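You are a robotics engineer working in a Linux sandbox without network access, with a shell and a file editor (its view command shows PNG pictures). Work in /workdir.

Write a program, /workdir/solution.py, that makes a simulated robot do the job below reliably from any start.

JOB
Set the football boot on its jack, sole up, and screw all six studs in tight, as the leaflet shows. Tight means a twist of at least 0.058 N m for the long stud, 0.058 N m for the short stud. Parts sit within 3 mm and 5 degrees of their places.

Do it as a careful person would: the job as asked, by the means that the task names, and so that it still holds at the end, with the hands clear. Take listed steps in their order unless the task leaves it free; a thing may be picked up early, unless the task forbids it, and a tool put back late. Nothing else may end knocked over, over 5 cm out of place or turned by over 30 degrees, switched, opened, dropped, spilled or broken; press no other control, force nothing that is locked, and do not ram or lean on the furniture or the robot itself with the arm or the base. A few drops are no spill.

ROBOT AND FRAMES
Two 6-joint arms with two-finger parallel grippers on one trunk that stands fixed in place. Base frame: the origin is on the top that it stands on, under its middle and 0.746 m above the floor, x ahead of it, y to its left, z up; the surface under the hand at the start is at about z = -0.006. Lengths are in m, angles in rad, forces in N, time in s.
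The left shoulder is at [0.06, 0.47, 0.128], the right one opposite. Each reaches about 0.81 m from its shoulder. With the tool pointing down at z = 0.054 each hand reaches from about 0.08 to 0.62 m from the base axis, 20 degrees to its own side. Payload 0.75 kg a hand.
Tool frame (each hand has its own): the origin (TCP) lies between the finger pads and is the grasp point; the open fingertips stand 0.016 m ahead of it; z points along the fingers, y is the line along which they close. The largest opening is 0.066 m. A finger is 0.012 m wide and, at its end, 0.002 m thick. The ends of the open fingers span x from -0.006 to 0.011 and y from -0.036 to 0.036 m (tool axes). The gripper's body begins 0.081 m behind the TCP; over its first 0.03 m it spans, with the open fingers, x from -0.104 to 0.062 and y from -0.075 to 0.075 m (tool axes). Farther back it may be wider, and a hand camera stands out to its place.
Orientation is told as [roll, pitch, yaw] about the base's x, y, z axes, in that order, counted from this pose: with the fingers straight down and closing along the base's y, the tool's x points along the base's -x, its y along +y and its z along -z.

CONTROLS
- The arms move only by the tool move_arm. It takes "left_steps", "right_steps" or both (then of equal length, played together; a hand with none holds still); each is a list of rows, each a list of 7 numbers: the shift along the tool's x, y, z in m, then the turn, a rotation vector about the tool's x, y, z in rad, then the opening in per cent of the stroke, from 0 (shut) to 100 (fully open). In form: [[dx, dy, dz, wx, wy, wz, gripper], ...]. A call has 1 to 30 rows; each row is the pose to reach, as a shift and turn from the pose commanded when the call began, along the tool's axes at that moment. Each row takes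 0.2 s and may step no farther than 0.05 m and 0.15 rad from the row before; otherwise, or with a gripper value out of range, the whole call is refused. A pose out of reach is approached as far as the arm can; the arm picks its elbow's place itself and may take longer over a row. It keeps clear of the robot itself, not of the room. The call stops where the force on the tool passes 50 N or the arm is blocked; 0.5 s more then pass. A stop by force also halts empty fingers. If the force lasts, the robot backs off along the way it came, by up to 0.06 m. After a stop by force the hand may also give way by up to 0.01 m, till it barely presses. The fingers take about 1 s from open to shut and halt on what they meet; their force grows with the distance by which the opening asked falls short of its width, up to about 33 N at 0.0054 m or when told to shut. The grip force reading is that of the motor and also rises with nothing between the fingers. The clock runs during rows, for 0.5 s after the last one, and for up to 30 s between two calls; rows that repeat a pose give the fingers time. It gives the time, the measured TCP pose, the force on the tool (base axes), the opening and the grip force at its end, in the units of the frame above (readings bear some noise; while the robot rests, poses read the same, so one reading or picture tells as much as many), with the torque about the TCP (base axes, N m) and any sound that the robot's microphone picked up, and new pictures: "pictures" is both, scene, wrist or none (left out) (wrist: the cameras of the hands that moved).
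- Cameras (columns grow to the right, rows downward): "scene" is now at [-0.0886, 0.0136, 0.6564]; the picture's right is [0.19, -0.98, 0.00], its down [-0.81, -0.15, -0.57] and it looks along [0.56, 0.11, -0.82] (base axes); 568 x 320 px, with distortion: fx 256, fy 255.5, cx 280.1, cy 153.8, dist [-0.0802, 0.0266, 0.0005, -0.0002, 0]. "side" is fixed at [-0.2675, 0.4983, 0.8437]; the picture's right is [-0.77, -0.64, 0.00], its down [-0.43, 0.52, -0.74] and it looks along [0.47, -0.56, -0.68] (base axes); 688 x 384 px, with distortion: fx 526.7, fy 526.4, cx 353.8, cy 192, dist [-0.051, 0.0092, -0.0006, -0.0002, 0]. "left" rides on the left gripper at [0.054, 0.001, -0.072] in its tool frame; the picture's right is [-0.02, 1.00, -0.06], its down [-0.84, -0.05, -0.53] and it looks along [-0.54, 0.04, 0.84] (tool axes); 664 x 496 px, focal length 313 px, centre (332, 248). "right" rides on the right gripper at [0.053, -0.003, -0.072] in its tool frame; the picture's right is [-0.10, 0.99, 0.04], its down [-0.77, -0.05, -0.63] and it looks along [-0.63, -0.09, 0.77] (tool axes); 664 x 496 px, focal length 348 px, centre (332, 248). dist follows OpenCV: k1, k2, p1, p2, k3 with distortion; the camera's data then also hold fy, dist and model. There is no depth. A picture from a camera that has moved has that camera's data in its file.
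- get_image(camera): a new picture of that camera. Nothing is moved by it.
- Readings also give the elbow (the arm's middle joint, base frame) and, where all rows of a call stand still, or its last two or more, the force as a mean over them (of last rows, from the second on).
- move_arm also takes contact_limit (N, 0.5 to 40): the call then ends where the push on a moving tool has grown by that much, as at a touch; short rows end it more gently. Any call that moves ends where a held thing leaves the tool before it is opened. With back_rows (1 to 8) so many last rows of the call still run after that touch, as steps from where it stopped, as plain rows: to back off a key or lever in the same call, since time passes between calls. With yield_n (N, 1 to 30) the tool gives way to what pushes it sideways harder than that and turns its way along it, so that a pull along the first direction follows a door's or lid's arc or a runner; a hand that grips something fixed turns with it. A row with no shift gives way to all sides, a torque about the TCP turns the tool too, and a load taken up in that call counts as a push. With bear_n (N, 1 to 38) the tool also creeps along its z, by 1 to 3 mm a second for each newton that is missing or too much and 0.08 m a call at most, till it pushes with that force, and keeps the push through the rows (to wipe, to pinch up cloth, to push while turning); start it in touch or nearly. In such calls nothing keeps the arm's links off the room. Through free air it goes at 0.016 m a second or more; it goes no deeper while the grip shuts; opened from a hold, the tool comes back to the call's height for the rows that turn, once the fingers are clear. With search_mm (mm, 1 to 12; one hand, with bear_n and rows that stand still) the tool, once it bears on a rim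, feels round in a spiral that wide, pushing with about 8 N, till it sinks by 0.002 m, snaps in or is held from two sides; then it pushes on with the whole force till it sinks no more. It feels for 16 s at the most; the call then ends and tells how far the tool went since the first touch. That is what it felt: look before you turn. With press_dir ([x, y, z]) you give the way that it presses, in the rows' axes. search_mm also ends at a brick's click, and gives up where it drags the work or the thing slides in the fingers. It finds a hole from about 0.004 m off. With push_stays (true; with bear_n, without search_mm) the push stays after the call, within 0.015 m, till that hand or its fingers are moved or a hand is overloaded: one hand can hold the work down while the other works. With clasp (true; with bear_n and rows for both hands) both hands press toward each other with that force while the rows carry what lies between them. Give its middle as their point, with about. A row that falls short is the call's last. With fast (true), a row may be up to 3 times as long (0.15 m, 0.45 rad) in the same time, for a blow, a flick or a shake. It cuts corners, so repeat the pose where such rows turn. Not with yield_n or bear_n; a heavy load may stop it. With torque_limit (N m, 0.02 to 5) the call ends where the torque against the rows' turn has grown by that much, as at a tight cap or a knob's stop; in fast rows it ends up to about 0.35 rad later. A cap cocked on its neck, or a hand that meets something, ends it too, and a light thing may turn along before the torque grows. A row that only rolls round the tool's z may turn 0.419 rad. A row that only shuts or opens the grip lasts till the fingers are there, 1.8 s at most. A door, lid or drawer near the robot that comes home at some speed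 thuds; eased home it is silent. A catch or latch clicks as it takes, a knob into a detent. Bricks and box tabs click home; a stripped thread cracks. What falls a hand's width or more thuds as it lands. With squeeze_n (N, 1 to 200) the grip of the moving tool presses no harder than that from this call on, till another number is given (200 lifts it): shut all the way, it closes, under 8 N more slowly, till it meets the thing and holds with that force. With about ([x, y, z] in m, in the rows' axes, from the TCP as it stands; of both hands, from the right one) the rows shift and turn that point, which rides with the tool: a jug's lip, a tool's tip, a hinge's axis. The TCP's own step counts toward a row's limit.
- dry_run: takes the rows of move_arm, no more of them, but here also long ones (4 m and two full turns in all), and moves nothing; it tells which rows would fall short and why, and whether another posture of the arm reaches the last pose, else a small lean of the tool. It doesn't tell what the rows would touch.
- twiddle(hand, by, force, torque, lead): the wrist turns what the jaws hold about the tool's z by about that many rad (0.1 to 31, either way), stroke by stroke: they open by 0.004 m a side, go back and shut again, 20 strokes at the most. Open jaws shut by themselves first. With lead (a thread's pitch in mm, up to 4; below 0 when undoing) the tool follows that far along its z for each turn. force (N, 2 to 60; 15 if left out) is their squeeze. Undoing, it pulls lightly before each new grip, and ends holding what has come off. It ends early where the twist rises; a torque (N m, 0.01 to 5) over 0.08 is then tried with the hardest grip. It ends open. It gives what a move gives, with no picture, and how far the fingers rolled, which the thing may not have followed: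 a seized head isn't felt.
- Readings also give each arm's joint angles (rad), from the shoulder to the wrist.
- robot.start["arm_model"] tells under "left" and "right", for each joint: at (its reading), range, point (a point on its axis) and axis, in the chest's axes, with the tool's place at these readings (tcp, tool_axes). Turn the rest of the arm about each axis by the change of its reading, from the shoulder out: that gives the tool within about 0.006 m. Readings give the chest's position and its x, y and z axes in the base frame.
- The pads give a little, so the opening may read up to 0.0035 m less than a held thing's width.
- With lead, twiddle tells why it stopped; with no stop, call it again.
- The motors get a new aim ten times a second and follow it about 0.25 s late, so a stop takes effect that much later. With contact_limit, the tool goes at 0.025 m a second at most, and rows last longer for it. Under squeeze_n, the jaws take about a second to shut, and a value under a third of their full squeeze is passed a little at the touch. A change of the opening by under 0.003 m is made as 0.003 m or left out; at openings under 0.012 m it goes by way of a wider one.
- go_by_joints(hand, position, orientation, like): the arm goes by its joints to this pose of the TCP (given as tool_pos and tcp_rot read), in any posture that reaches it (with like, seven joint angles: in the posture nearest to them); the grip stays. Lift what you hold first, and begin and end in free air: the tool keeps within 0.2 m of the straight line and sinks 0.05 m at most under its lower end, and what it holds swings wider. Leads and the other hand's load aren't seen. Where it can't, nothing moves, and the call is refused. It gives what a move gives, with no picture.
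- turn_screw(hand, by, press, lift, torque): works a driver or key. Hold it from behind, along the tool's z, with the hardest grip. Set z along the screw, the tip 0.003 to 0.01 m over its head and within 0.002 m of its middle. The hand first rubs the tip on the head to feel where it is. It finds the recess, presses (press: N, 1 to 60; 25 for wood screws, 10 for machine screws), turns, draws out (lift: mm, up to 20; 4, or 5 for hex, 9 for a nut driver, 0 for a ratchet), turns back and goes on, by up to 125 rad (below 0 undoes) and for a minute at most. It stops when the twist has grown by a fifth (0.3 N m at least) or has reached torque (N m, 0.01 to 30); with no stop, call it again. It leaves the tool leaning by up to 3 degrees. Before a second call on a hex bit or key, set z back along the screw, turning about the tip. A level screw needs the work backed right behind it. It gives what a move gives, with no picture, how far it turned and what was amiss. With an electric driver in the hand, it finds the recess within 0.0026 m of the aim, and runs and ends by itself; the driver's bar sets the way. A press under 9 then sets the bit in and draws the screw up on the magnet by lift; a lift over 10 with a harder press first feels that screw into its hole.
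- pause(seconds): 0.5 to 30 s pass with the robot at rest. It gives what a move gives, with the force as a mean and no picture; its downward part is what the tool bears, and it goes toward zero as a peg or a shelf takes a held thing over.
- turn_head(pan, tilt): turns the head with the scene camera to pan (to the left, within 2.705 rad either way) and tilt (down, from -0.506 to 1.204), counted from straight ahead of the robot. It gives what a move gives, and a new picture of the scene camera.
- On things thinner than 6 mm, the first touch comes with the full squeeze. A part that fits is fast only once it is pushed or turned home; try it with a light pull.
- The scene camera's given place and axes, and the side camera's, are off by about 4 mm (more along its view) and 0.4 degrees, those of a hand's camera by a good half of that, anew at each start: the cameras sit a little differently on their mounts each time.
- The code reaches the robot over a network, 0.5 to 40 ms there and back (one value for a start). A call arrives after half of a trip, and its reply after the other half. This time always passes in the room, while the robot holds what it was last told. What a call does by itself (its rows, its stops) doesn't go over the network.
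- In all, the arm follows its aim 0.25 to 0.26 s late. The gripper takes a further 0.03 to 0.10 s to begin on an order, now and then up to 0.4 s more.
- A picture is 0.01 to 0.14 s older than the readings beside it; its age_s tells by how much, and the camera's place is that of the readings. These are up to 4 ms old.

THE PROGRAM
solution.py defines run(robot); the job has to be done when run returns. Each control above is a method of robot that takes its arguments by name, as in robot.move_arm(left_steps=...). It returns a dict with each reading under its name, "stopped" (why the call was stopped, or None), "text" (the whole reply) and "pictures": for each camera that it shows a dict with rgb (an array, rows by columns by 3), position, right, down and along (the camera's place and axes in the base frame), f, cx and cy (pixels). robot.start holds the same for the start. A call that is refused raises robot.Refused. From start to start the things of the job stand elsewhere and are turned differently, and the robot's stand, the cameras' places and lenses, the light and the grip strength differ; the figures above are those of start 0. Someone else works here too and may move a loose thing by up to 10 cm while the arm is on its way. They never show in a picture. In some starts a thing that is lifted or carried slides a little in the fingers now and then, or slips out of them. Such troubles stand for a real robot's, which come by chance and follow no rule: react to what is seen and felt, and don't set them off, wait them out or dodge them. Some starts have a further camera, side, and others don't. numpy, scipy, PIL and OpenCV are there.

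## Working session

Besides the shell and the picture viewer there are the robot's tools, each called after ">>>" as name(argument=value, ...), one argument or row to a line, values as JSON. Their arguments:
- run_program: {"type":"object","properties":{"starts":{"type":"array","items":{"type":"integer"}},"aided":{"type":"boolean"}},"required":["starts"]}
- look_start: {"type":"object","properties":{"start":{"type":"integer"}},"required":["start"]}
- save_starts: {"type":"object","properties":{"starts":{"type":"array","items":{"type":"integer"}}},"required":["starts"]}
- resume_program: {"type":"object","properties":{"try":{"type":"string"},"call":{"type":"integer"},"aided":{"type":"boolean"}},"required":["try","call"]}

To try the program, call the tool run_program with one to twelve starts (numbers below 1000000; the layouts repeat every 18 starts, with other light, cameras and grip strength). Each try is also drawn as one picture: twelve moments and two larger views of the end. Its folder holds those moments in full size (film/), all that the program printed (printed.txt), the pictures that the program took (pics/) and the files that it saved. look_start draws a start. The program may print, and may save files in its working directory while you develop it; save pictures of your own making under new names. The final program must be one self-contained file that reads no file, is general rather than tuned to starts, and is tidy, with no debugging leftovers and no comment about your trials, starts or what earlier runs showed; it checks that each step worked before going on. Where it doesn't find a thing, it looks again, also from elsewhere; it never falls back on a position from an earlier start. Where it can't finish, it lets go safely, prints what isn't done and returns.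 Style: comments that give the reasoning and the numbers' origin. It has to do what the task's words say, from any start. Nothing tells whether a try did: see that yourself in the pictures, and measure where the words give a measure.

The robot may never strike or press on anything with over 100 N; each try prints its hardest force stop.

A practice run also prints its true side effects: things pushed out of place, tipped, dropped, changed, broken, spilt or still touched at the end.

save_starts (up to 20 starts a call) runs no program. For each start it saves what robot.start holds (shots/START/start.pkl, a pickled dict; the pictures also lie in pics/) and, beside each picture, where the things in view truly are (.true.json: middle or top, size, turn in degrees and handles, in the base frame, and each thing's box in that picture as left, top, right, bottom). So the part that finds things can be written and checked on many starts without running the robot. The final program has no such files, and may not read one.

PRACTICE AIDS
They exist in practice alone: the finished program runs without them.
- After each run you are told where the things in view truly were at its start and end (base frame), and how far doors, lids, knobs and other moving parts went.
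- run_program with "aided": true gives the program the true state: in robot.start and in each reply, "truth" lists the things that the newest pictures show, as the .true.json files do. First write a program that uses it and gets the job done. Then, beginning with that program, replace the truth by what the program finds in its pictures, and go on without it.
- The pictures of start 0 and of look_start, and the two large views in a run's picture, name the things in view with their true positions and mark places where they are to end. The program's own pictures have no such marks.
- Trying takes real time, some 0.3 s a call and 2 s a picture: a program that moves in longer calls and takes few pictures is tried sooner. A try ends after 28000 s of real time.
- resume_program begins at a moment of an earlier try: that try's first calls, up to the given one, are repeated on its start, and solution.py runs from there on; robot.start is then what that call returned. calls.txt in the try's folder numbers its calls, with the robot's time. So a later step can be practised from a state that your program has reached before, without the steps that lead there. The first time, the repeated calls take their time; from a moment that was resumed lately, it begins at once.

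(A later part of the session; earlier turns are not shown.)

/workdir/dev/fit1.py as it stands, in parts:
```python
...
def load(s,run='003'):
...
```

```bash
cd /workdir && cat src/20_arm.py; head -3 runs/091_start317/calls.txt
```

```text
# -------------------------------------------------------------------- arms

# How far each joint's command must lead it before it moves (rad), from slow to-and-fro steps.
FRICTION = np.array([3.5, 10.5, 6.5, 2.5, 1.5, 6.0]) * 0.001
NO_LOAD = np.zeros((0, 4))


class Arm:
    """One arm, steered by where its tool truly is.

    The joints read wrong by constant offsets, and the two long links bend a little with
    reach; `errors` holds these (6 + 2 numbers) and the camera's error on its bracket (6).
    A command must also lead the reading by the joint's sag and friction.
    """

    def __init__(self, robot, side, obstacles):
        self.robot, self.side, self.obstacles = robot, side, obstacles
        self.other = None         # the other arm
        self.opening = OPEN
        self.held = None          # the pose of what is held, in the tool frame,
        self.load = NO_LOAD       # and balls round it
        self.free_twists = [0.13] * 5       # read while rolling freely; at first, the usual value
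        self.read(robot.start)
        self.forget_command()
        self.forget_errors()

    def read(self, reply):
        self.reply = reply
        axes = Rotation.from_euler("xyz", reply[self.side + "_tcp_rot"]).as_matrix()
        self.as_read = pose(axes @ np.diag([-1, 1, -1]), reply[self.side + "_tool_pos"])
        self.q_read = joints_for(self.side, self.as_read)
        self.width = reply[self.side + "_width"]

    def forget_command(self):
        """The robot has moved its command by itself: count on from where the arm is."""
        self.command, self.sag = self.q_read.copy(), np.zeros(6)

    def forget_errors(self):
        """Till they are known, the margin that is kept free on the way has to cover them."""
        self.errors, self.margin = np.zeros(14), 0.03

    @staticmethod
    def joint_error(q, errors):
        outer = FOREARM * math.sin(q[1] + q[2])
        reach = UPPER_ARM * math.sin(q[1] + CRANK) + outer
        return errors[:6] + [0, errors[6] * (reach - 0.4), errors[7] * (outer - 0.28), 0, 0, 0]

    @property
    def q(self):
        return self.q_read + self.joint_error(self.q_read, self.errors)

    @property
    def tool(self):
        return tool_pose(self.side, self.q)

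    def send(self, commands, **options):
        """Play joint commands as rows; gives the reason if the robot stopped them."""
        for first in range(0, len(commands), 30):
            part = commands[first:first + 30]
            back = inverse(tool_pose(self.side, self.command))
            ways = [back @ tool_pose(self.side, q) for q in part]
            grip = min(100.0, 100 * self.opening / OPEN)
            rows = [[*map(float, way[:3, 3]), *map(float, turn_of(way)), grip] for way in ways]
            self.read(self.robot.move_arm(**{self.side + "_steps": rows}, **options))
            self.other.read(self.reply)     # it sags when it is handed a load
            self.command = part[-1]
            if self.reply["stopped"]:
                self.forget_command()
                return self.reply["stopped"]
            if "out of reach" in self.reply["text"]:
                # Such a row ends the call too, but the command keeps its lead on the arm.
                self.command = self.q_read + self.sag
                return "stopped at the end of its reach"
        return None

    def follow(self, path, free=True, **options):
        """Go through these true joint angles. In free air, the lag that is left tells the sag."""
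        before = last = self.q_read
        lead = np.clip(self.command - self.q_read - self.sag, -FRICTION, FRICTION)
        commands = []
        for q in path:
            wanted = q - self.joint_error(q - self.errors[:6], self.errors)
            # Steps of 3 mrad and more take up all the friction; smaller ones only a share.
            lead = np.clip(lead + (wanted - last) * FRICTION / 0.0015, -FRICTION, FRICTION)
            commands.append(wanted + self.sag + lead)
            last = wanted
        stopped = self.send(commands + commands[-1:], **options)
        if free and not stopped:
            lead, moved = self.command - self.q_read - self.sag, self.q_read - before
            expected = np.where(np.abs(moved) > 0.002, self.command - last - self.sag,
                                np.clip(lead, -FRICTION, FRICTION))
            self.sag += 0.8 * (lead - expected)
        return stopped

    def through(self, tools, **options):
        path = [joints_for(self.side, tool) for tool in tools]
        if np.abs(np.diff([self.q] + path, axis=0)).max() > 0.5:
            raise Trouble(f"the {self.side} arm cannot go straight from here")
        stopped = self.follow(path, **options)
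        if stopped:
            raise Trouble(f"the {self.side} arm was {stopped}")

    def line(self, goal, step=0.015, **options):
        self.through(straight(self.tool, goal, step), **options)

    def press_along(self, tools, force):
        """Go down till the tool bears with this force, and keep that up through these poses."""
        down = [float(part) for part in -self.as_read[2, :3]]
        self.through([self.tool] * 6 + tools + tools[-1:] * 5, free=False, bear_n=force, press_dir=down)
        # The command has crept down too, to some 17 mm below where it would carry the load.
        aim = tool_pose(self.side, self.command - self.sag)
        self.command = joints_for(self.side, raised(aim, self.as_read[2, 3] - 0.017 - aim[2, 3]))
        self.sag = np.zeros(6)

    def settle(self, goal, point=(0, 0, 0), within=1.0 * MM, along=1.5 * MM, tries=5):
        """Bring a point of the tool frame to where the goal pose has it; gives the miss.

        The wrist has far less friction than shoulder and elbow, so it alone makes the last
        corrections across the tool, at the price of a fraction of a degree.
        """
        target, sag = carry(goal, point), self.sag.copy()
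        for _ in range(tries):
            # Lag that no sag explains means touch: asking for more would only press harder.
            self.sag = np.clip(self.sag, sag - 0.01, sag + 0.01)
            tool = self.tool
            miss = tool[:3, :3].T @ (target - carry(tool, point))
            if abs(miss[2]) > along or length(turn_of(inverse(tool) @ goal)) > 0.03:
                self.line(goal)
            elif length(miss[:2]) > within:
                self.swing(miss, point)
            else:
                break
        return target - carry(self.tool, point)

    def swing(self, by, point):
        """Move a point across the tool (tool axes) by turning the hand about the wrist."""
        swing = turn(np.array([-by[1], by[0], 0]) / (HAND + point[2]))
        self.through([self.tool @ pose(swing, -HAND * UP) @ shift(HAND * UP)])

    def roll(self, by):
        """Turn the last joint alone; such rows may be 0.419 rad long."""
        parts = np.linspace(0, by, math.ceil(abs(by) / 0.41) + 1)[1:]
        return self.send([self.command + part * np.eye(6)[5] for part in parts])

    def force(self, way):
        """The force against a push along this way as read, the joints' friction included."""
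        return float(-way @ self.reply[self.side + "_wrist_force"])

    def twist(self):
        """The torque against a forward roll as read, the joint's own friction included."""
        return float(-self.as_read[:3, 2] @ self.reply[self.side + "_wrist_torque"])

    def grip(self, opening, squeeze=200):
        """Work the fingers; gives their width. Their jolt frees the joints, so the push that
        friction was holding back is eased first."""
        lead = np.clip(self.command - self.q_read - self.sag, -FRICTION, FRICTION)
        self.opening = opening
        if opening:
            self.held, self.load = None, NO_LOAD
        self.send([self.q_read + self.sag + 0.3 * lead] * 2, squeeze_n=squeeze)
        return self.width

    def hold(self, held, balls):
        self.held, self.load = held, moved_balls(held, balls)

    def placing(self, frame):
        """The tool pose that brings what is held to this pose."""
        return frame @ inverse(self.held)

    def effort(self, tools, solids, balls):
        """How awkward these tool poses are; infinite if one is out of reach or touches."""
        joints = [joints_for(self.side, tool) for tool in tools]
        if all(in_range(q) for q in joints) and all(
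                self.clearance(q, solids, balls) > 0 for q in joints):
            return max(map(awkwardness, joints))
        return math.inf

    def clearance(self, q, solids, balls):
        """The least gap between the solids and this arm with these balls on its tool."""
        elbow, wrist, tool = chain(self.side, q)
        links = np.vstack([np.linspace(elbow, wrist, 7), 0.7 * elbow + 0.3 * SHOULDER[self.side]])
        gaps = solids.distance(np.vstack([carry(tool, balls[:, :3]), links]))
        return float(np.min(gaps - np.r_[balls[:, 3], [0.045] * len(links)]))

    def surroundings(self, opening):
        return Solids(self.obstacles(self)), np.vstack([hand_balls(opening), self.load])

    def solids(self, q):
        """This arm and its load as an obstacle to the other."""
        elbow, wrist, tool = chain(self.side, q)
        half, load = self.width / 2, self.load[:, :3]
        return [rod(SHOULDER[self.side], elbow, 0.05), rod(elbow, wrist, 0.045),
                box(tool, load.min(0, initial=0), load.max(0, initial=0)),
                box(tool, [-0.04, -0.04, -0.24], [0.04, 0.04, -0.08], 0.02),
                box(tool, [-0.106, -0.03, -0.16], [0.065, 0.03, -0.06]),
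                box(tool, [-0.036, -0.077, -0.12], [0.036, 0.077, -0.06]),
                box(tool, [-0.024, -half - 0.03, -0.06], [0.033, half + 0.03, -0.02]),
                box(tool, [-0.012, -half - 0.015, -0.02], [0.021, half + 0.015, 0.016])]

    def route(self, goal, margin, flare):
        """Joint-space corners of a clear way to the goal, or None. Next to an end that is itself
        tighter than the margin, the way need only open out by `flare` for each m."""
        solids, balls = self.surroundings(self.opening or self.width)
        start = self.q
        ends = [(q, self.clearance(q, solids, balls) - MM) for q in (start, goal)]

        def room(q):
            """How far the arm may go from here without a new test; 0 if it is too tight here."""
            needed = min(margin, *(gap + flare * span(q, end) for end, gap in ends))
            gap = self.clearance(q, solids, balls)
            return 0 if gap < needed else max(gap - needed / 2, 2 * MM)

        def open_way(a, b):
            pieces = [(a, b)]
            for a, b in pieces:
                middle = (a + b) / 2
                free = room(middle)
                if not free:
                    return False
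                pieces += [(a, middle), (middle, b)] if span(a, b) > 2 * free else []
            return True

        def span(a, b):
            # About the farthest that any part of the arm goes: each joint's lever, in m.
            return float(np.abs(b - a) @ [0.5, 0.5, 0.4, 0.2, 0.2, 0.11])

        def shortened(corners):
            last = next(k for k in reversed(range(len(corners)))
                        if k < 2 or open_way(corners[0], corners[k]))
            return corners[:1] + (shortened(corners[last:]) if last else [])

        if open_way(start, goal):
            return [start, goal]
        # Two trees of ways grow from the ends, by short steps and by long ones, till they meet.
        trees = [[[start]], [[goal]]]
        for attempt in range(600):
            own, other = trees[attempt % 2], trees[1 - attempt % 2]
            if attempt % 4 < 2:
                tool = tool_pose(self.side, own[RANDOM.integers(len(own))][-1])
                q = joints_for(self.side, shift(RANDOM.normal(0.03 * UP, 0.025)) @ tool
                               @ pose(turn(RANDOM.normal(0, 0.08, 3))))
            else:
                q = start + (goal - start) * RANDOM.uniform(-0.1, 1.1)
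                q += min(1.0, 0.15 + attempt / 200) * RANDOM.normal(0, [0.5, 0.3, 0.4, 0.7, 0.5, 0.9])
                q[1:3] -= RANDOM.uniform(0, 0.25, 2)        # there is more room higher up
            q = np.clip(q, LOWEST, HIGHEST)
            branch = min(own, key=lambda path: span(path[-1], q))
            if not (room(q) and open_way(branch[-1], q)):
                continue
            own.append(branch + [q])
            for facing in sorted(other, key=lambda path: span(path[-1], q))[:3]:
                if open_way(q, facing[-1]):
                    corners = own[-1] + facing[::-1]
                    return shortened(corners[::-1] if attempt % 2 else corners)
        return None

    def rows_between(self, a, b):
        """Joint angles on the way from a to b, spaced as rows may be, and closer near things."""
        fine = np.linspace(a, b, 101)
        steps = np.diff([tool_pose(self.side, q) for q in fine], axis=0)
        # Rows needed for each fine step, with room under the limits of 0.05 m and 0.15 rad.
        rows = np.maximum(np.linalg.norm(steps[:, :3, 3], axis=1) / 0.034,
                          np.linalg.norm(steps[:, :3, :3], axis=(1, 2)) / 2 ** 0.5 / 0.115)
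        rows = np.maximum(rows, np.abs(b - a).max() / 100 / 0.25)
        # The arm cuts corners, and a stop takes a row's time, so both shrink with the row.
        solids, balls = self.surroundings(self.opening or self.width)
        gaps = np.array([self.clearance(q, solids, balls) for q in fine[2::4]])
        rows = np.r_[0, np.cumsum(rows / np.clip(gaps / 0.04, 0.25, 1).repeat(4))]
        marks = np.linspace(0, rows[-1], math.ceil(rows[-1] + 1e-6) + 1)
        marks[0] = 0.3 * marks[1]       # a short first row takes up the friction
        return [a + (b - a) * part for part in np.interp(marks, rows, np.linspace(0, 1, 101))]

    def travel(self, goal, opening=None):
        """Go to a tool pose by a clear way; the fingers narrow before it or widen after it."""
        if opening and opening < self.opening:
            self.grip(opening)
        q = joints_for(self.side, goal)
        reached = length(tool_pose(self.side, q) - goal) < MM
        corners = reached and (self.route(q, self.margin, 0.2) or self.route(q, self.margin / 2, 0.04))
        if not corners:
            raise Trouble(f"the {self.side} arm finds no clear way")
        stopped = self.follow([q for leg in zip(corners, corners[1:]) for q in self.rows_between(*leg)])
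        if stopped:
            raise Trouble(f"the {self.side} arm was {stopped}")
        # A slanting approach from more than the fingers' spare room would land on the work.
        if length((goal - self.tool)[:2, 3]) > 6 * MM:
            self.line(goal)
        if opening and opening > self.opening:
            self.grip(opening)

    def park(self):
        """Out to its own side, where it hides nothing and is in nobody's way."""
        place = SHOULDER[self.side] + [0.24, 0, 0.14]
        if length(self.tool[:3, 3] - place) > 0.04:
            self.travel(pose(np.diag([-1.0, 1, -1]), place))


1 3.0 s move_arm
2 6.1 s move_arm
3 7.3 s turn_head
```

```bash
cd /workdir && sed -n 110,263p src/40_bench.py; sed -n 150,243p src/60_studs.py
```

```text
    def sheet(self):
        """The leaflet and its stand; and a wall that may be right behind, square to the jack."""
        wall = pose(self.jack[:3, :3], self.leaflet[:3, 3])
        sheet = self.leaflet @ pose(axes_from(SHEET[3] - SHEET[0], [1, 0, 0]))
        return [box(sheet, [-0.006, -0.218, 0], [0.03, 0.218, 0.305]),
                box(self.leaflet, [0.05, -0.218, 0], [0.2, 0.218, 0.1]),
                box(self.leaflet, [0.1, -0.218, 0], [0.2, 0.218, 0.21]),
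                box(wall, [-2, 0.2, -1], [2, 1, 2])]

    def solids(self):
        base = np.eye(4)
        # The trunk with its leaning mast, and the arms' feet.
        solids = [box(base, [-0.06, -0.06, 0], [0.06, 0.06, 0.1], 0.06),
                  rod([0, 0, 0.05], [-0.15, 0, 0.45], 0.04)]
        for shoulder in SHOULDER.values():
            solids += [box(shift(shoulder), [-0.22, -0.115, -0.14], [0.125, 0.115, -0.105]),
                       box(shift(shoulder), [-0.09, -0.09, -0.14], [0.09, 0.09, 0.04], 0.09)]
        if self.numbers is None:
            return solids + [box(base, [-1, -1, -1], [1, 1, 0.02]),
                             box(base, [0.05, -0.35, 0], [0.8, 0.4, 0.12])]
        solids.append(box(base, [-1, -1, -1], [1, 1, self.table]))
        if self.leaflet is not None:
            solids += self.sheet()
        jack, mm = self.jack, self.mm
        parts = [(jack, (-PLATE[0], -PLATE[1], -9), PLATE, 14),
                 (self.rack, (-RACK[0], -RACK[1], -9), RACK, 6),
                 (jack, (50, -17, 0), (63, 6, 64), 0),          # the cradle's post,
                 (jack, (50, -50, 62), (63, 40, 71), 0),        # its bar
                 (jack, (50, -50, 62), (63, -43, 101), 0),      # and its cheeks
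                 (jack, (50, 33, 62), (63, 40, 101), 0)]
        cone = jack @ shift(PIN * [1, 1, 0] * mm)
        parts += [(cone, (-radius, -radius, 0), (radius, radius, top), radius)
                  for radius, top in ((20, 15), (17, 22), (14, SEAT), (4, PIN[2]))]
        return solids + [box(frame, np.array(low) * mm, np.array(high) * mm, rounding * mm)
                         for frame, low, high, rounding in parts]

    def find_roughly(self, view):
        """Jack and rack in the head's picture: a dark slab with a wooden one beside it."""
        table = table_colour(view)
        wood = woodiness(view)
        dark = np.clip(2 * np.log((table[1] + 8) / (view.rgb[..., 1] + 8.0)), -0.5, 1)
        dark *= (1 - wood) * ~is_blue(view.rgb)

        def slab(image, size, rows, width):
            poses = flat_poses(rows, -0.005)
            return (mean_under(view, image, poses, rim(size, -width))
                    - mean_under(view, image, poses, rim(size, width)))

        rows = grid(np.arange(0.08, 0.56, 0.015), np.arange(-0.45, 0.45, 0.015),
                    np.arange(0, math.pi, 0.2)).reshape(-1, 3)
        rack, rack_fit = climb(lambda rows: slab(wood, RACK, rows, 3) + slab(wood, RACK, rows, 7),
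                               rows[np.argmax(slab(wood, RACK, rows, 14))], [0.007, 0.007, 0.1], 12)
        rows = np.array([(*(rack[:2] - APART * rot_z(way)[:2, 0]), way)
                         for way in (rack[2], rack[2] - math.pi)])
        jack, jack_fit = climb(lambda rows: slab(dark, PLATE, rows, 4) + slab(dark, PLATE, rows, 8),
                               rows[np.argmax(slab(dark, PLATE, rows, 10))], [0.004, 0.004, 0.02])
        if rack_fit < 0.7 or jack_fit < 0.2:
            return False
        self.guess = np.array([*jack[:2], -0.005, jack[2], 0.98, APART, 0, 0])
        self.numbers = self.guess.copy()
        return True

    def find_leaflet(self, view):
        """The leaflet in the head's picture: far more red light than the green table gives."""
        white = np.clip(np.log((view.rgb[..., 0] + 8.0) / (table_colour(view)[0] + 8)) / 0.45, 0, 1)
        edge = outline(SHEET, 0.025)[0]
        outward = unit(edge - SHEET.mean(0))

        def score(rows, width):
            poses = flat_poses(rows, self.table)
            return (mean_under(view, white, poses, edge - width * outward)
                    - mean_under(view, white, poses, edge + width * outward))

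        rows = grid(np.arange(0.24, 0.7, 0.02), np.arange(-0.4, 0.4, 0.02),
                    np.arange(-0.9, 0.9, 0.1)).reshape(-1, 3)
        starts = rows[np.argsort(-score(rows, 0.02))[:4]]
        best, fit = max((climb(lambda rows: score(rows, 0.004) + score(rows, 0.01), start,
                               [0.012, 0.012, 0.05], 10) for start in starts), key=itemgetter(1))
        if fit > 0.6:
            self.leaflet = flat_poses(best[None], self.table)[0]
        return fit > 0.6

    def note_holes(self, view, reach):
        """Pick the rack's holes out of a picture whose camera may point well off."""
        holes = self.landmarks(self.numbers)[:6]
        radius = 2.5 * MM * view.pixels_per_m(holes.mean(0))
        wood = blur(woodiness(view), 3 * radius)
        spots = view.spots(-np.log(view.rgb[..., 0] + 20.0), radius * np.array([0.6, 0.9, 1.3]),
                           np.where(wood > 0.6, 0.08, np.inf))
        pairs = match_pattern(view, holes, spots, reach, 3 + 25 * reach)
        # The pattern, slid on by one hole, would still match four.
        if len(pairs) >= 5:
            self.sightings[view] = pairs
            self.camera_offsets[view.arm].append(fingertip_offset(view))
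        return len(pairs) >= 5

    def note_landmarks(self, view, reach, solids):
        """Find each landmark exactly, within this many pixels of where it is expected."""
        view.place(view.arm.errors)
        shapes = [ring(2.55)] * 6 + [ring(5.3, corners=6, phase=math.pi / 2)] * 4
        places = self.landmarks(self.numbers)
        found = {}
        for index, (place, shape) in enumerate(zip(places, shapes)):
            if view.sees(place + ring(5, 0.5, 6) * MM, solids).all():
                pixel, fit = find_shape(view, pose(self.jack[:3, :3], place),
                                        outline(shape * self.mm, 0.7 * MM), reach)
                if fit > (0.36 if reach > 2 else 0.25):
                    found[index] = pixel
        self.sightings[view] = found

    def misses(self, view, errors, places):
        view.place(errors)
        seen = self.sightings[view]
        # A bolt's shiny head is found less exactly than a hole.
        weights = np.where(np.array(list(seen)) < 6, 1, 0.5)[:, None]
        return (weights * (view.project(places[list(seen)]) - list(seen.values()))).ravel()

    def solve(self, rounds=4):
        """Adjust the arms' errors and the bench to all sightings; gives the median miss in px."""
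        spread = np.r_[np.tile(self.ARM_SPREAD, 2), self.SPREAD]
        prior = np.r_[np.zeros(28), self.guess]
        for k, arm in enumerate(self.arms):
            if self.camera_offsets[arm]:
                prior[14 * k + 8:14 * k + 11] = np.median(self.camera_offsets[arm], 0)
        x = np.r_[self.arms[0].errors, self.arms[1].errors, self.numbers]
        # The fingertips fix where the camera is as seen from them, 0.1 m along its view, so
        # a turn of the camera has to come with the matching shift.
        mixing = np.eye(36)
        for k in (0, 14):
            mixing[k + 8:k + 11, k + 11:k + 14] = np.cross(np.eye(3), [-0.05, 0, 0.085]).T
        weighted = mixing / spread[:, None]
        for count in range(rounds):
            normal, slope, all_misses = weighted.T @ weighted, weighted.T @ weighted @ (x - prior), []
            places = self.landmarks(x[28:])
            nudged = [self.landmarks(x[28:] + 1e-5 * step) for step in np.eye(8)]
            for view in filter(self.sightings.get, self.sightings):
                own = 14 * self.arms.index(view.arm) + np.arange(14)
                columns = [self.misses(view, x[own] + 1e-5 * step, places) for step in np.eye(14)]
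                columns += [self.misses(view, x[own], others) for others in nudged]
                miss = self.misses(view, x[own], places)
                jacobian, used = (np.array(columns) - miss).T / 1e-5, np.r_[own, 28:36]
                # Good sightings agree to 0.3 px; wild ones lose their weight round by round.
                weights = 1 / 0.3 ** 2 / (1 + (miss / max(0.7, 20 / 5 ** count)) ** 2)
                normal[np.ix_(used, used)] += jacobian.T @ (weights[:, None] * jacobian)
                slope[used] += jacobian.T @ (weights * miss)
                all_misses += list(np.abs(miss))
            x = x - np.linalg.solve(normal, slope)
        self.arms[0].errors, self.arms[1].errors, self.numbers = x[:14], x[14:28], x[28:]
        for view in self.sightings:
            view.place(view.arm.errors)
        return float(np.median(all_misses)) if all_misses else math.inf


        half, reach = int(14 * MM * scale), int(reach * scale)
        steps = np.arange(-half - reach, half + reach + 1)
        window = grid(steps, steps)[..., ::-1] + view.project(self.place)

        def fine(image, sigma=1.5 * MM * scale):
            return image - blur(image, sigma)

        free = sample(view.free, window)
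        odd = fine(sample(oddness(view, self.place), window)) * free
        edges = fine(sample(view.edge_map(0.8), window), 2.5) * free[..., None]
        # Up on the white sole, silver has hardly a hue of its own, and its edges must do.
        by_hue, by_edges = (0.2, 6) if self.kind == "long" and self.place[2] > 0.08 else (1, 3)

        def match(frame):
            drawn_odd, drawn_edges = self.sketch(view, frame, half)
            fits = (by_hue * cv2.matchTemplate(odd, fine(drawn_odd), cv2.TM_CCOEFF_NORMED)
                    + by_edges * cv2.matchTemplate(edges, drawn_edges, cv2.TM_CCORR))
            _, fit, _, (column, row) = cv2.minMaxLoc(fits)
            return pose(frame[:3, :3], view.on_level(window[row + half, column + half], frame[2, 3])), fit

        return match

    def fit_resting(self, views, ground):
        """Try every way of resting near its place, keep the best, and give its fit and its
        lead over the best that is clearly different.

        Views from very different postures disagree by a millimetre or two, so they share
        only the way of resting; the place is that of the first. If they disagree by more, the
        stud does not lie on this ground.
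        """
        matchers, trials = [self.matcher(view, 0.014) for view in views], []
        for tilt in RESTS[self.kind]:
            at = [*self.place[:2], ground + rest_height(self.kind, tilt) * self.mm]
            for way in np.radians(np.arange(0, 60 if tilt > 3 else 360, 10)):
                frames, fits = zip(*(match(pose(rot_z(way) @ turn([tilt, 0, 0]), at)) for match in matchers))
                # Most studs come to rest on a flat, so that wins a near tie.
                fit = np.mean(fits) + 0.05 * (tilt == RESTS[self.kind][0])
                trials.append((fit - 25 * max(0, length(frames[0] - frames[-1]) - 3 * MM), frames[0]))
        fit, frame = max(trials, key=itemgetter(0))
        rival = max(value for value, other in trials if angle_between(other[:3, 2], frame[:3, 2]) > 0.4)
        self.frame = self.refine(views[0], frame, 0.3 * MM * LEVEL, 0.06 * UP[None])[0]
        return fit, fit - rival

    def find_again(self, view):
        """Correct its place from a slant view, which tells only the part across the line of
        sight; gives the fit."""
        frame, fit = self.matcher(view, 0.007)(self.frame)
        sight = axes_from(frame[:3, 3] - view.eye, [1, 0.1, 0])
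        frame[:3, 3] = view.eye + sight[:, 2] * length(self.place - view.eye)
        self.frame = self.refine(view, frame, 0.4 * MM * sight[:, :2].T, 0.05 * UP[None])[0]
        return fit


def colour_kind(view, place):
    """Orange has a warmth of 0.75 and more; silver stays under 0.3 even where it mirrors wood."""
    disc = np.vstack([ring(radius * MM, 0, 12) for radius in (2, 4, 6)]) @ view.camera[:3, :3].T
    return "short" if warmth(view.colours(place + disc), 100).mean() > 0.55 else "long"


def knobbliness(view, radius):
    """Large where a picture has edges in all directions within this many pixels."""
    smooth = blur(16 * np.sqrt(view.rgb.astype(np.float32)), max(0.6, radius / 7))
    dx, dy = (cv2.Scharr(smooth, -1, *way) / 32 for way in ((1, 0), (0, 1)))
    xx, yy, xy = (blur(product.sum(2) * view.free, 0.7 * radius)
                  for product in (dx * dx, dy * dy, dx * dy))
    return radius * np.sqrt(np.maximum((xx + yy) / 2 - np.hypot((xx - yy) / 2, xy), 0))


def likely_places(views, bench, solids):
    """Places that look knobbly in all views that show them, the likeliest first."""
    places = grid(np.arange(0, 0.62, 0.003), np.arange(-0.5, 0.4, 0.003), [0.0, 1.0])
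    places[..., 2] = bench.ground(places) + 8 * MM
    # The upper of the two layers is the sole of a mounted boot, where a dropped stud may stay.
    seat = seat_pose(bench)
    mounted = Solids(boot_solids(seat, bench.mm))
    real = np.array([np.maximum(mounted.distance(row), solids.distance(row)) < 0
                     for row in places - 9 * MM * UP]).reshape(places.shape[:3]) | [True, False]
    total, count = np.zeros((2, *real.shape))
    for view in views:
        seen, pixels = real & [view.sees(row, solids) for row in places], view.project(places)
        radius = 8 * MM * view.focal[0] / np.maximum((places - view.eye) @ view.camera[:3, 2], 0.01)
        levels = np.clip(np.round(1.5 * np.log2(radius)), 2, 7)
        for level in np.unique(levels[seen]):
            part = seen & (levels == level)
            total[part] += np.log(3 + sample(knobbliness(view, 2 ** (level / 1.5)), pixels[part]))
        count += seen
    # Studs reach 55 to 100, bare table about 6; a place seen only once is given less credit.
    strength = np.exp((total + 0.2 * math.log(6)) / (count + 0.2))
    peaks = (strength == ndimage.maximum_filter(strength, (7, 7, 1))) & (strength > 25)
    marks = np.vstack([bench.landmarks(bench.numbers), carry(seat, SOCKETS * bench.mm)]) + 7 * MM * UP
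    return [place for place in places[peaks][np.argsort(-strength[peaks])]
            if np.linalg.norm(marks - place, axis=1).min() > 7 * MM]
```

```bash
cd /workdir && awk '$2>520 && $2<760' runs/091_start317/calls.txt | grep -v move_arm | tr '\n' ';'; echo; ls runs/091_start317/pics/*.png | sed 's/.*\///; s/.png//' | tr '\n' ' '; cat dev/m.py; cat runs/091_start317/pics/004_scene.json | head -c 900
```

```text
203 523.2 s get_image;207 536.5 s get_image;214 548.7 s get_image;221 557.7 s get_image;228 570.0 s get_image;230 572.1 s get_image;324 675.1 s get_image;326 677.2 s get_image;329 684.1 s get_image;337 699.1 s get_image;347 710.8 s get_image;356 726.7 s get_image;358 729.0 s get_image;
000_left 000_right 000_scene 000_side 004_scene 006_right 009_right 013_right 015_right 019_right 026_right 030_left 034_left 038_left 041_left 045_left 048_left 051_left 055_right 058_right 061_right 063_right 066_right 068_right 071_right 073_right 076_right 078_scene 080_left 082_left 085_left 087_left 092_right 094_right 096_right 099_right 1001_right 1004_right 1006_right 1008_right 1010_right 1012_right 1014_right 101_right 106_right 124_right 136_right 140_left 153_left 157_left 172_right 186_right 199_right 204_left 206_left 214_right 217_right 226_right 229_right 231_right 236_right 240_right 245_right 252_right 259_right 267_right 269_right 366_right 368_right 371_right 379_right 390_right 399_right 401_right 477_right 479_right 485_left 493_left 501_left 509_left 511_left 593_left 595_left 601_right 604_right 606_scene 608_left 610_left 612_left 614_left 617_right 619_right 621_right 624_right 627_right 629_right 631_right 635_right 638_right 640_right 642_right 644_right 646_right 649_scene 651_left 653_left 655_left 657_left 660_right 662_right 664_right 666_right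 668_right 670_right 672_right 674_right 676_right 679_right 681_right 684_right 686_right 689_right 691_right 694_scene 696_left 698_left 700_left 702_left 705_right 707_right 709_right 711_right 713_right 715_right 717_right 719_right 721_right 724_right 726_right 728_right 730_right 733_scene 735_left 737_left 739_left 741_left 744_right 746_right 748_right 750_right 752_right 754_right 756_right 758_right 760_right 762_right 767_left 770_left 773_right 775_right 777_right 780_right 782_right 785_scene 787_left 789_left 791_left 793_left 796_right 798_right 800_right 802_right 804_right 807_right 809_right 811_right 813_right 815_right 818_right 820_right 822_right 824_right 827_right 829_right 831_right 834_scene 836_left 838_left 840_left 842_left 845_right 847_right 849_right 851_right 854_left 856_left 858_left 861_right 864_right 866_right 868_right 871_right 873_right 875_right 877_right 880_scene 882_left 884_left 886_left 888_left 891_right 893_right 895_right 897_right 899_right 901_right 903_right 905_right 907_right 909_right 913_left 915_left 917_left 923_right 925_right 927_right 929_right 931_right 933_right 935_right 937_right 939_right 941_right 943_right 945_right 947_right 949_right 951_right 953_right 955_right 957_right 959_right 961_right 963_right 965_right 967_right 969_right 971_right 973_right 975_right 977_right 979_right 981_right 983_right 985_right 987_right 989_right 991_right 993_right 995_right 997_right 999_right #!/usr/bin/env python3
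# montage: m.py out cols scale files...
import sys,cv2,numpy as np,os
out,cols,sc=sys.argv[1],int(sys.argv[2]),float(sys.argv[3])
ims=[]
for f in sys.argv[4:]:
    crop=None
    if '@' in f: f,c=f.split('@'); crop=[int(x) for x in c.split(',')]
    im=cv2.imread(f)
    if crop: im=im[crop[1]:crop[3],crop[0]:crop[2]]
    im=cv2.resize(im,None,fx=sc,fy=sc,interpolation=cv2.INTER_AREA if sc<1 else cv2.INTER_CUBIC)
    cv2.putText(im,os.path.basename(f)[:-4],(4,14),0,0.5,(0,255,255),1)
    ims.append(im)
h=max(i.shape[0] for i in ims); w=max(i.shape[1] for i in ims)
rows=(len(ims)+cols-1)//cols
M=np.zeros((rows*h,cols*w,3),np.uint8)
for k,i in enumerate(ims): M[k//cols*h:k//cols*h+i.shape[0],k%cols*w:k%cols*w+i.shape[1]]=i
cv2.imwrite(out,M)
{"position": [-0.0883, 0.0001, 0.6552], "right": [0.0007, -1.0, 0.0], "down": [-0.8298, -0.0006, -0.5581], "along": [0.5581, 0.0004, -0.8298], "f": 307.5, "cx": 286.0, "cy": 162.3, "fy": 307.8, "dist": [-0.135, 0.0305, 0.0008, 0.0007, 0], "model": "radial", "age_s": 0.096}
```

```bash
cd /workdir && ls runs/091_start317/film; P=runs/091_start317/pics; rm -f dev/v.png; python3 dev/m.py dev/v.png 3 0.62 $P/140_left.png $P/153_left.png $P/157_left.png $P/204_left.png $P/206_left.png $P/078_scene.png $P/485_left.png $P/601_right.png $P/606_scene.png
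```

```text
00_0s.png
01_63s.png
02_127s.png
03_208s.png
04_329s.png
05_536s.png
06_742s.png
07_967s.png
08_1147s.png
09_1349s.png
10_1622s.png
11_1849s.png
```

View /workdir/dev/v.png

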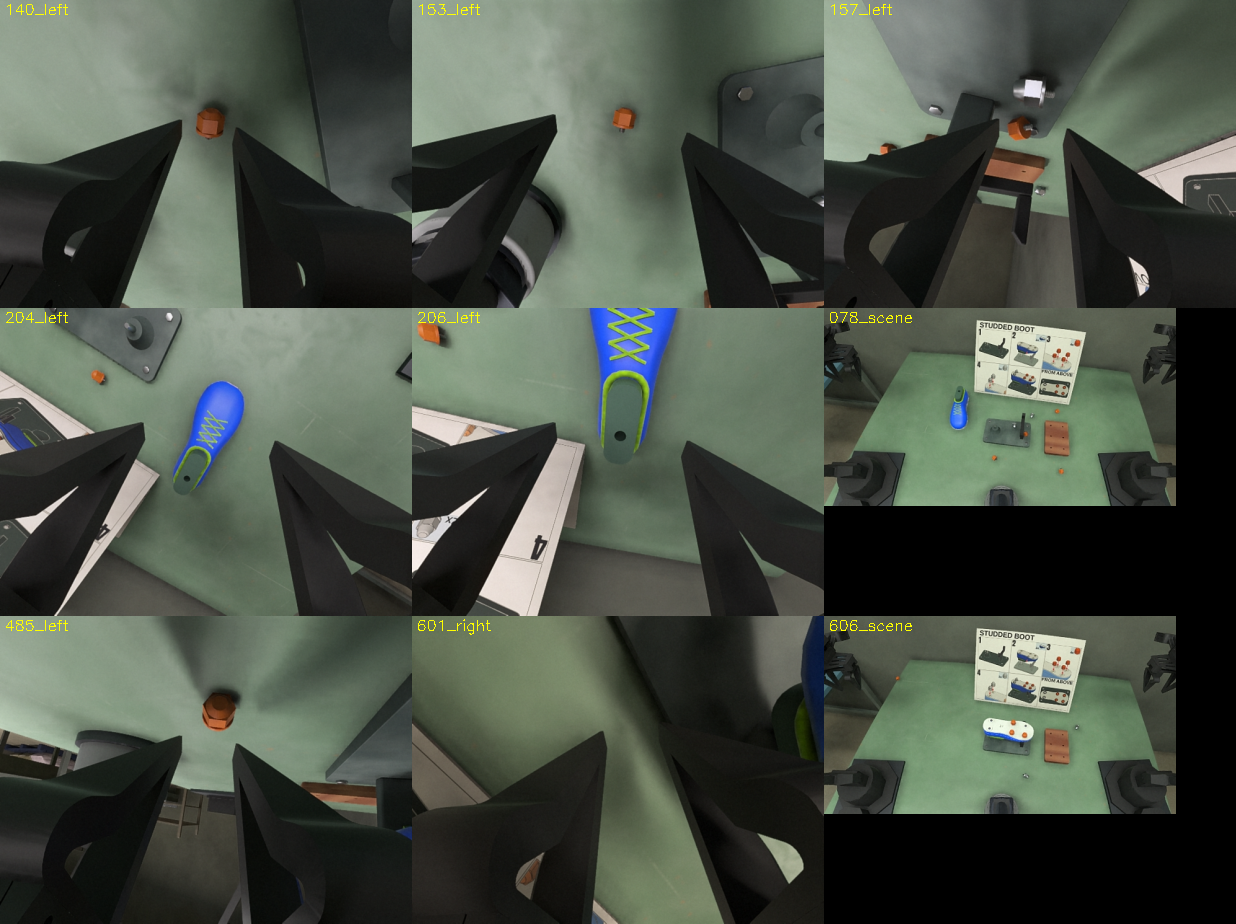

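```bash
cd /workdir && cat > dev/t100.py <<'E'
import sys,glob,json,cv2,numpy as np
run=sys.argv[1]; a,b=int(sys.argv[2]),int(sys.argv[3])
fs=sorted(glob.glob(f'runs/{run}/pics/*.png'),key=lambda f:int(f.split('/')[-1].split('_')[0]))
for f in fs:
    n=int(f.split('/')[-1].split('_')[0])
    if not a<=n<=b: continue
    c=json.load(open(f[:-4]+'.json')) if glob.glob(f[:-4]+'.json') else None
    if not c: continue
    im=cv2.imread(f).astype(float)
    m=((im[...,2]>1.9*im[...,1])&(im[...,2]>3*im[...,0])&(im[...,2]>90)).astype(np.uint8)
    k,l,s,ce=cv2.connectedComponentsWithStats(cv2.dilate(m,np.ones((3,3))))
    out=[]
    for i in range(1,k):
        if s[i,4]<20: continue
        d=np.array(c['along'])+np.array(c['right'])*(ce[i,0]-c['cx'])/c['f']+np.array(c['down'])*(ce[i,1]-c['cy'])/c['f']
        p=np.array(c['position']); t=-p[2]/d[2]
        if t>0: 
            q=p+t*d
            if q[0]>.28 and q[1]>-.05: out.append((np.round(q[:2],3).tolist(),int(s[i,4])))
    print(f.split('/')[-1],out)
E
python3 dev/t100.py 091_start317 157 660 | grep -v '\[\]'; F=runs/091_start317/film; rm -f dev/v.png; python3 dev/m.py dev/v.png 2 0.9 $F/04_329s.png $F/05_536s.png $F/06_742s.png $F/07_967s.png
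```

```text
199_right.png [([0.337, -0.046], 1033)]
204_left.png [([0.345, -0.02], 229)]
206_left.png [([0.342, -0.011], 748)]
214_right.png [([0.548, 2.301], 125), ([0.662, 2.317], 57), ([0.394, 0.03], 185)]
229_right.png [([0.524, 0.073], 38), ([0.562, 0.072], 50), ([0.41, 1.593], 41), ([0.49, 1.599], 68)]
231_right.png [([0.576, 0.082], 25), ([0.445, 1.563], 107)]
236_right.png [([0.591, 0.088], 72), ([0.446, 1.543], 115)]
240_right.png [([0.517, 0.068], 48), ([0.444, 0.151], 275)]
267_right.png [([0.48, 0.236], 141)]
368_right.png [([0.58, 0.44], 95)]
399_right.png [([0.309, -0.03], 149), ([0.307, -0.016], 71), ([0.321, -0.038], 68), ([0.327, -0.019], 1478), ([0.524, 0.067], 21), ([0.562, 0.064], 23), ([0.609, 0.523], 106)]
477_right.png [([0.321, -0.022], 1682), ([0.562, 0.064], 23), ([0.611, 0.524], 94)]
493_left.png [([0.369, -0.04], 79), ([0.344, -0.047], 495)]
511_left.png [([0.342, -0.0], 1083), ([0.578, 0.064], 34), ([0.673, 0.562], 70)]
595_left.png [([0.341, 0.0], 1316), ([0.581, 0.066], 39), ([0.675, 0.564], 77)]
604_right.png [([0.51, 0.087], 80)]
606_scene.png [([0.572, 0.496], 25), ([0.323, -0.047], 43)]
610_left.png [([0.498, 0.001], 34), ([0.481, 0.03], 38)]
614_left.png [([0.482, 0.021], 33), ([0.474, 0.044], 29)]
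617_right.png [([0.297, 0.021], 234), ([0.311, 0.084], 233), ([0.373, 0.076], 207), ([0.589, 0.485], 51), ([0.617, -0.038], 63), ([0.655, -0.036], 61)]
619_right.png [([0.497, -0.044], 115), ([0.486, -0.042], 159)]
631_right.png [([0.799, 0.091], 110), ([0.957, 0.156], 119), ([0.873, 0.187], 106), ([1.07, 0.286], 110)]
640_right.png [([0.509, 0.055], 62), ([0.541, 0.046], 65)]
644_right.png [([0.335, 0.021], 1377)]
649_scene.png [([0.573, 0.496], 24), ([0.324, -0.047], 46)]
653_left.png [([0.476, 0.021], 21)]
657_left.png [([0.503, 0.037], 24), ([0.489, 0.052], 23)]
```

View /workdir/dev/v.png

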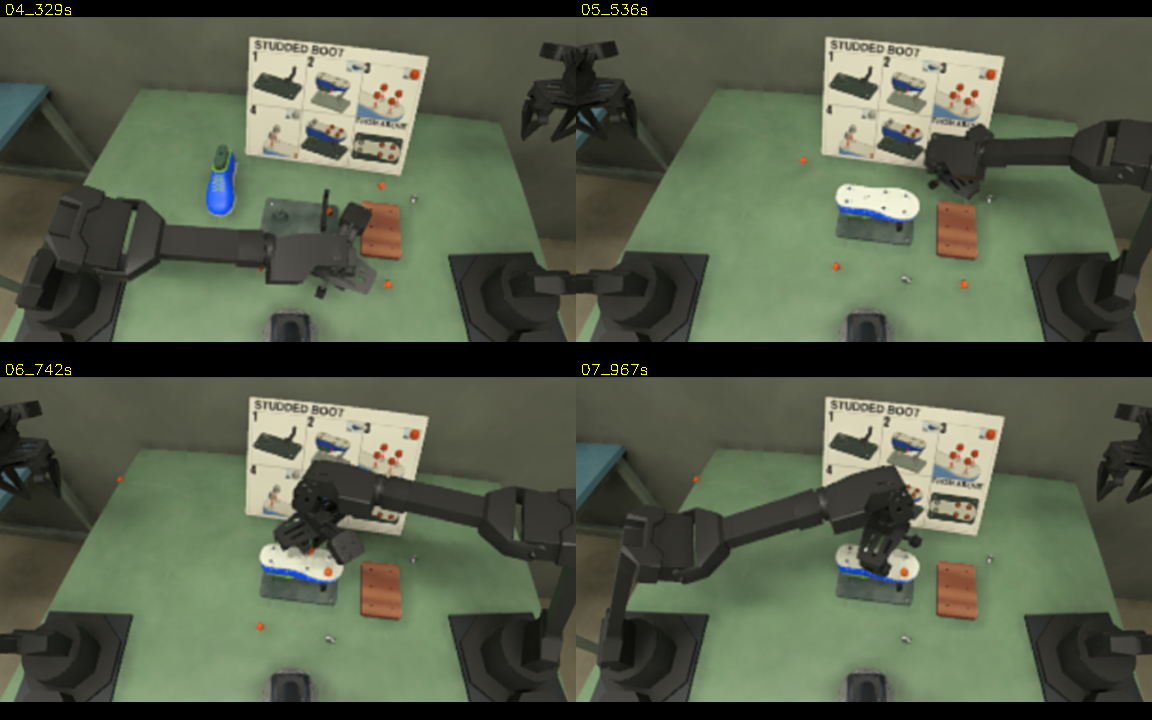

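```bash
cd /workdir; ls runs/091_start315/pics/*.png | sed 's/.*\///; s/.png//' | tr '\n' ' ' | cut -c 300-; echo; awk '$2>300 && $2<390' runs/091_start315/calls.txt | tr '\n' ';'; P=runs/091_start315/pics; rm -f dev/v.png; python3 dev/m.py dev/v.png 3 0.62 $P/160_left.png $P/169_right.png $P/171_right.png $P/179_right.png $P/186_right.png $P/192_right.png
```

```text
158_left 160_left 169_right 171_right 179_right 186_right 189_scene 192_right 194_right 196_right 199_right 201_right 203_right 205_right 207_right 210_right 212_right 214_right 216_right 

126 307.4 s move_arm;127 310.1 s move_arm;128 311.1 s move_arm;129 311.1 s get_image;130 316.6 s move_arm;131 316.6 s get_image;132 318.4 s move_arm;133 320.1 s move_arm;134 321.1 s move_arm;135 323.2 s move_arm;136 330.3 s move_arm;137 337.2 s move_arm;138 337.9 s move_arm;139 337.9 s get_image;140 340.2 s move_arm;141 340.2 s get_image;142 341.2 s move_arm;143 343.0 s move_arm;144 344.4 s move_arm;145 345.3 s move_arm;146 346.8 s move_arm;147 352.6 s move_arm;148 352.6 s get_image;149 362.4 s move_arm;150 364.8 s move_arm;151 365.7 s move_arm;152 367.1 s move_arm;153 369.5 s move_arm;154 370.4 s move_arm;155 370.4 s get_image;156 375.8 s move_arm;157 376.8 s turn_head;158 384.7 s move_arm;159 385.7 s move_arm;160 385.7 s get_image;161 389.6 s move_arm;162 389.6 s get_image;
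```

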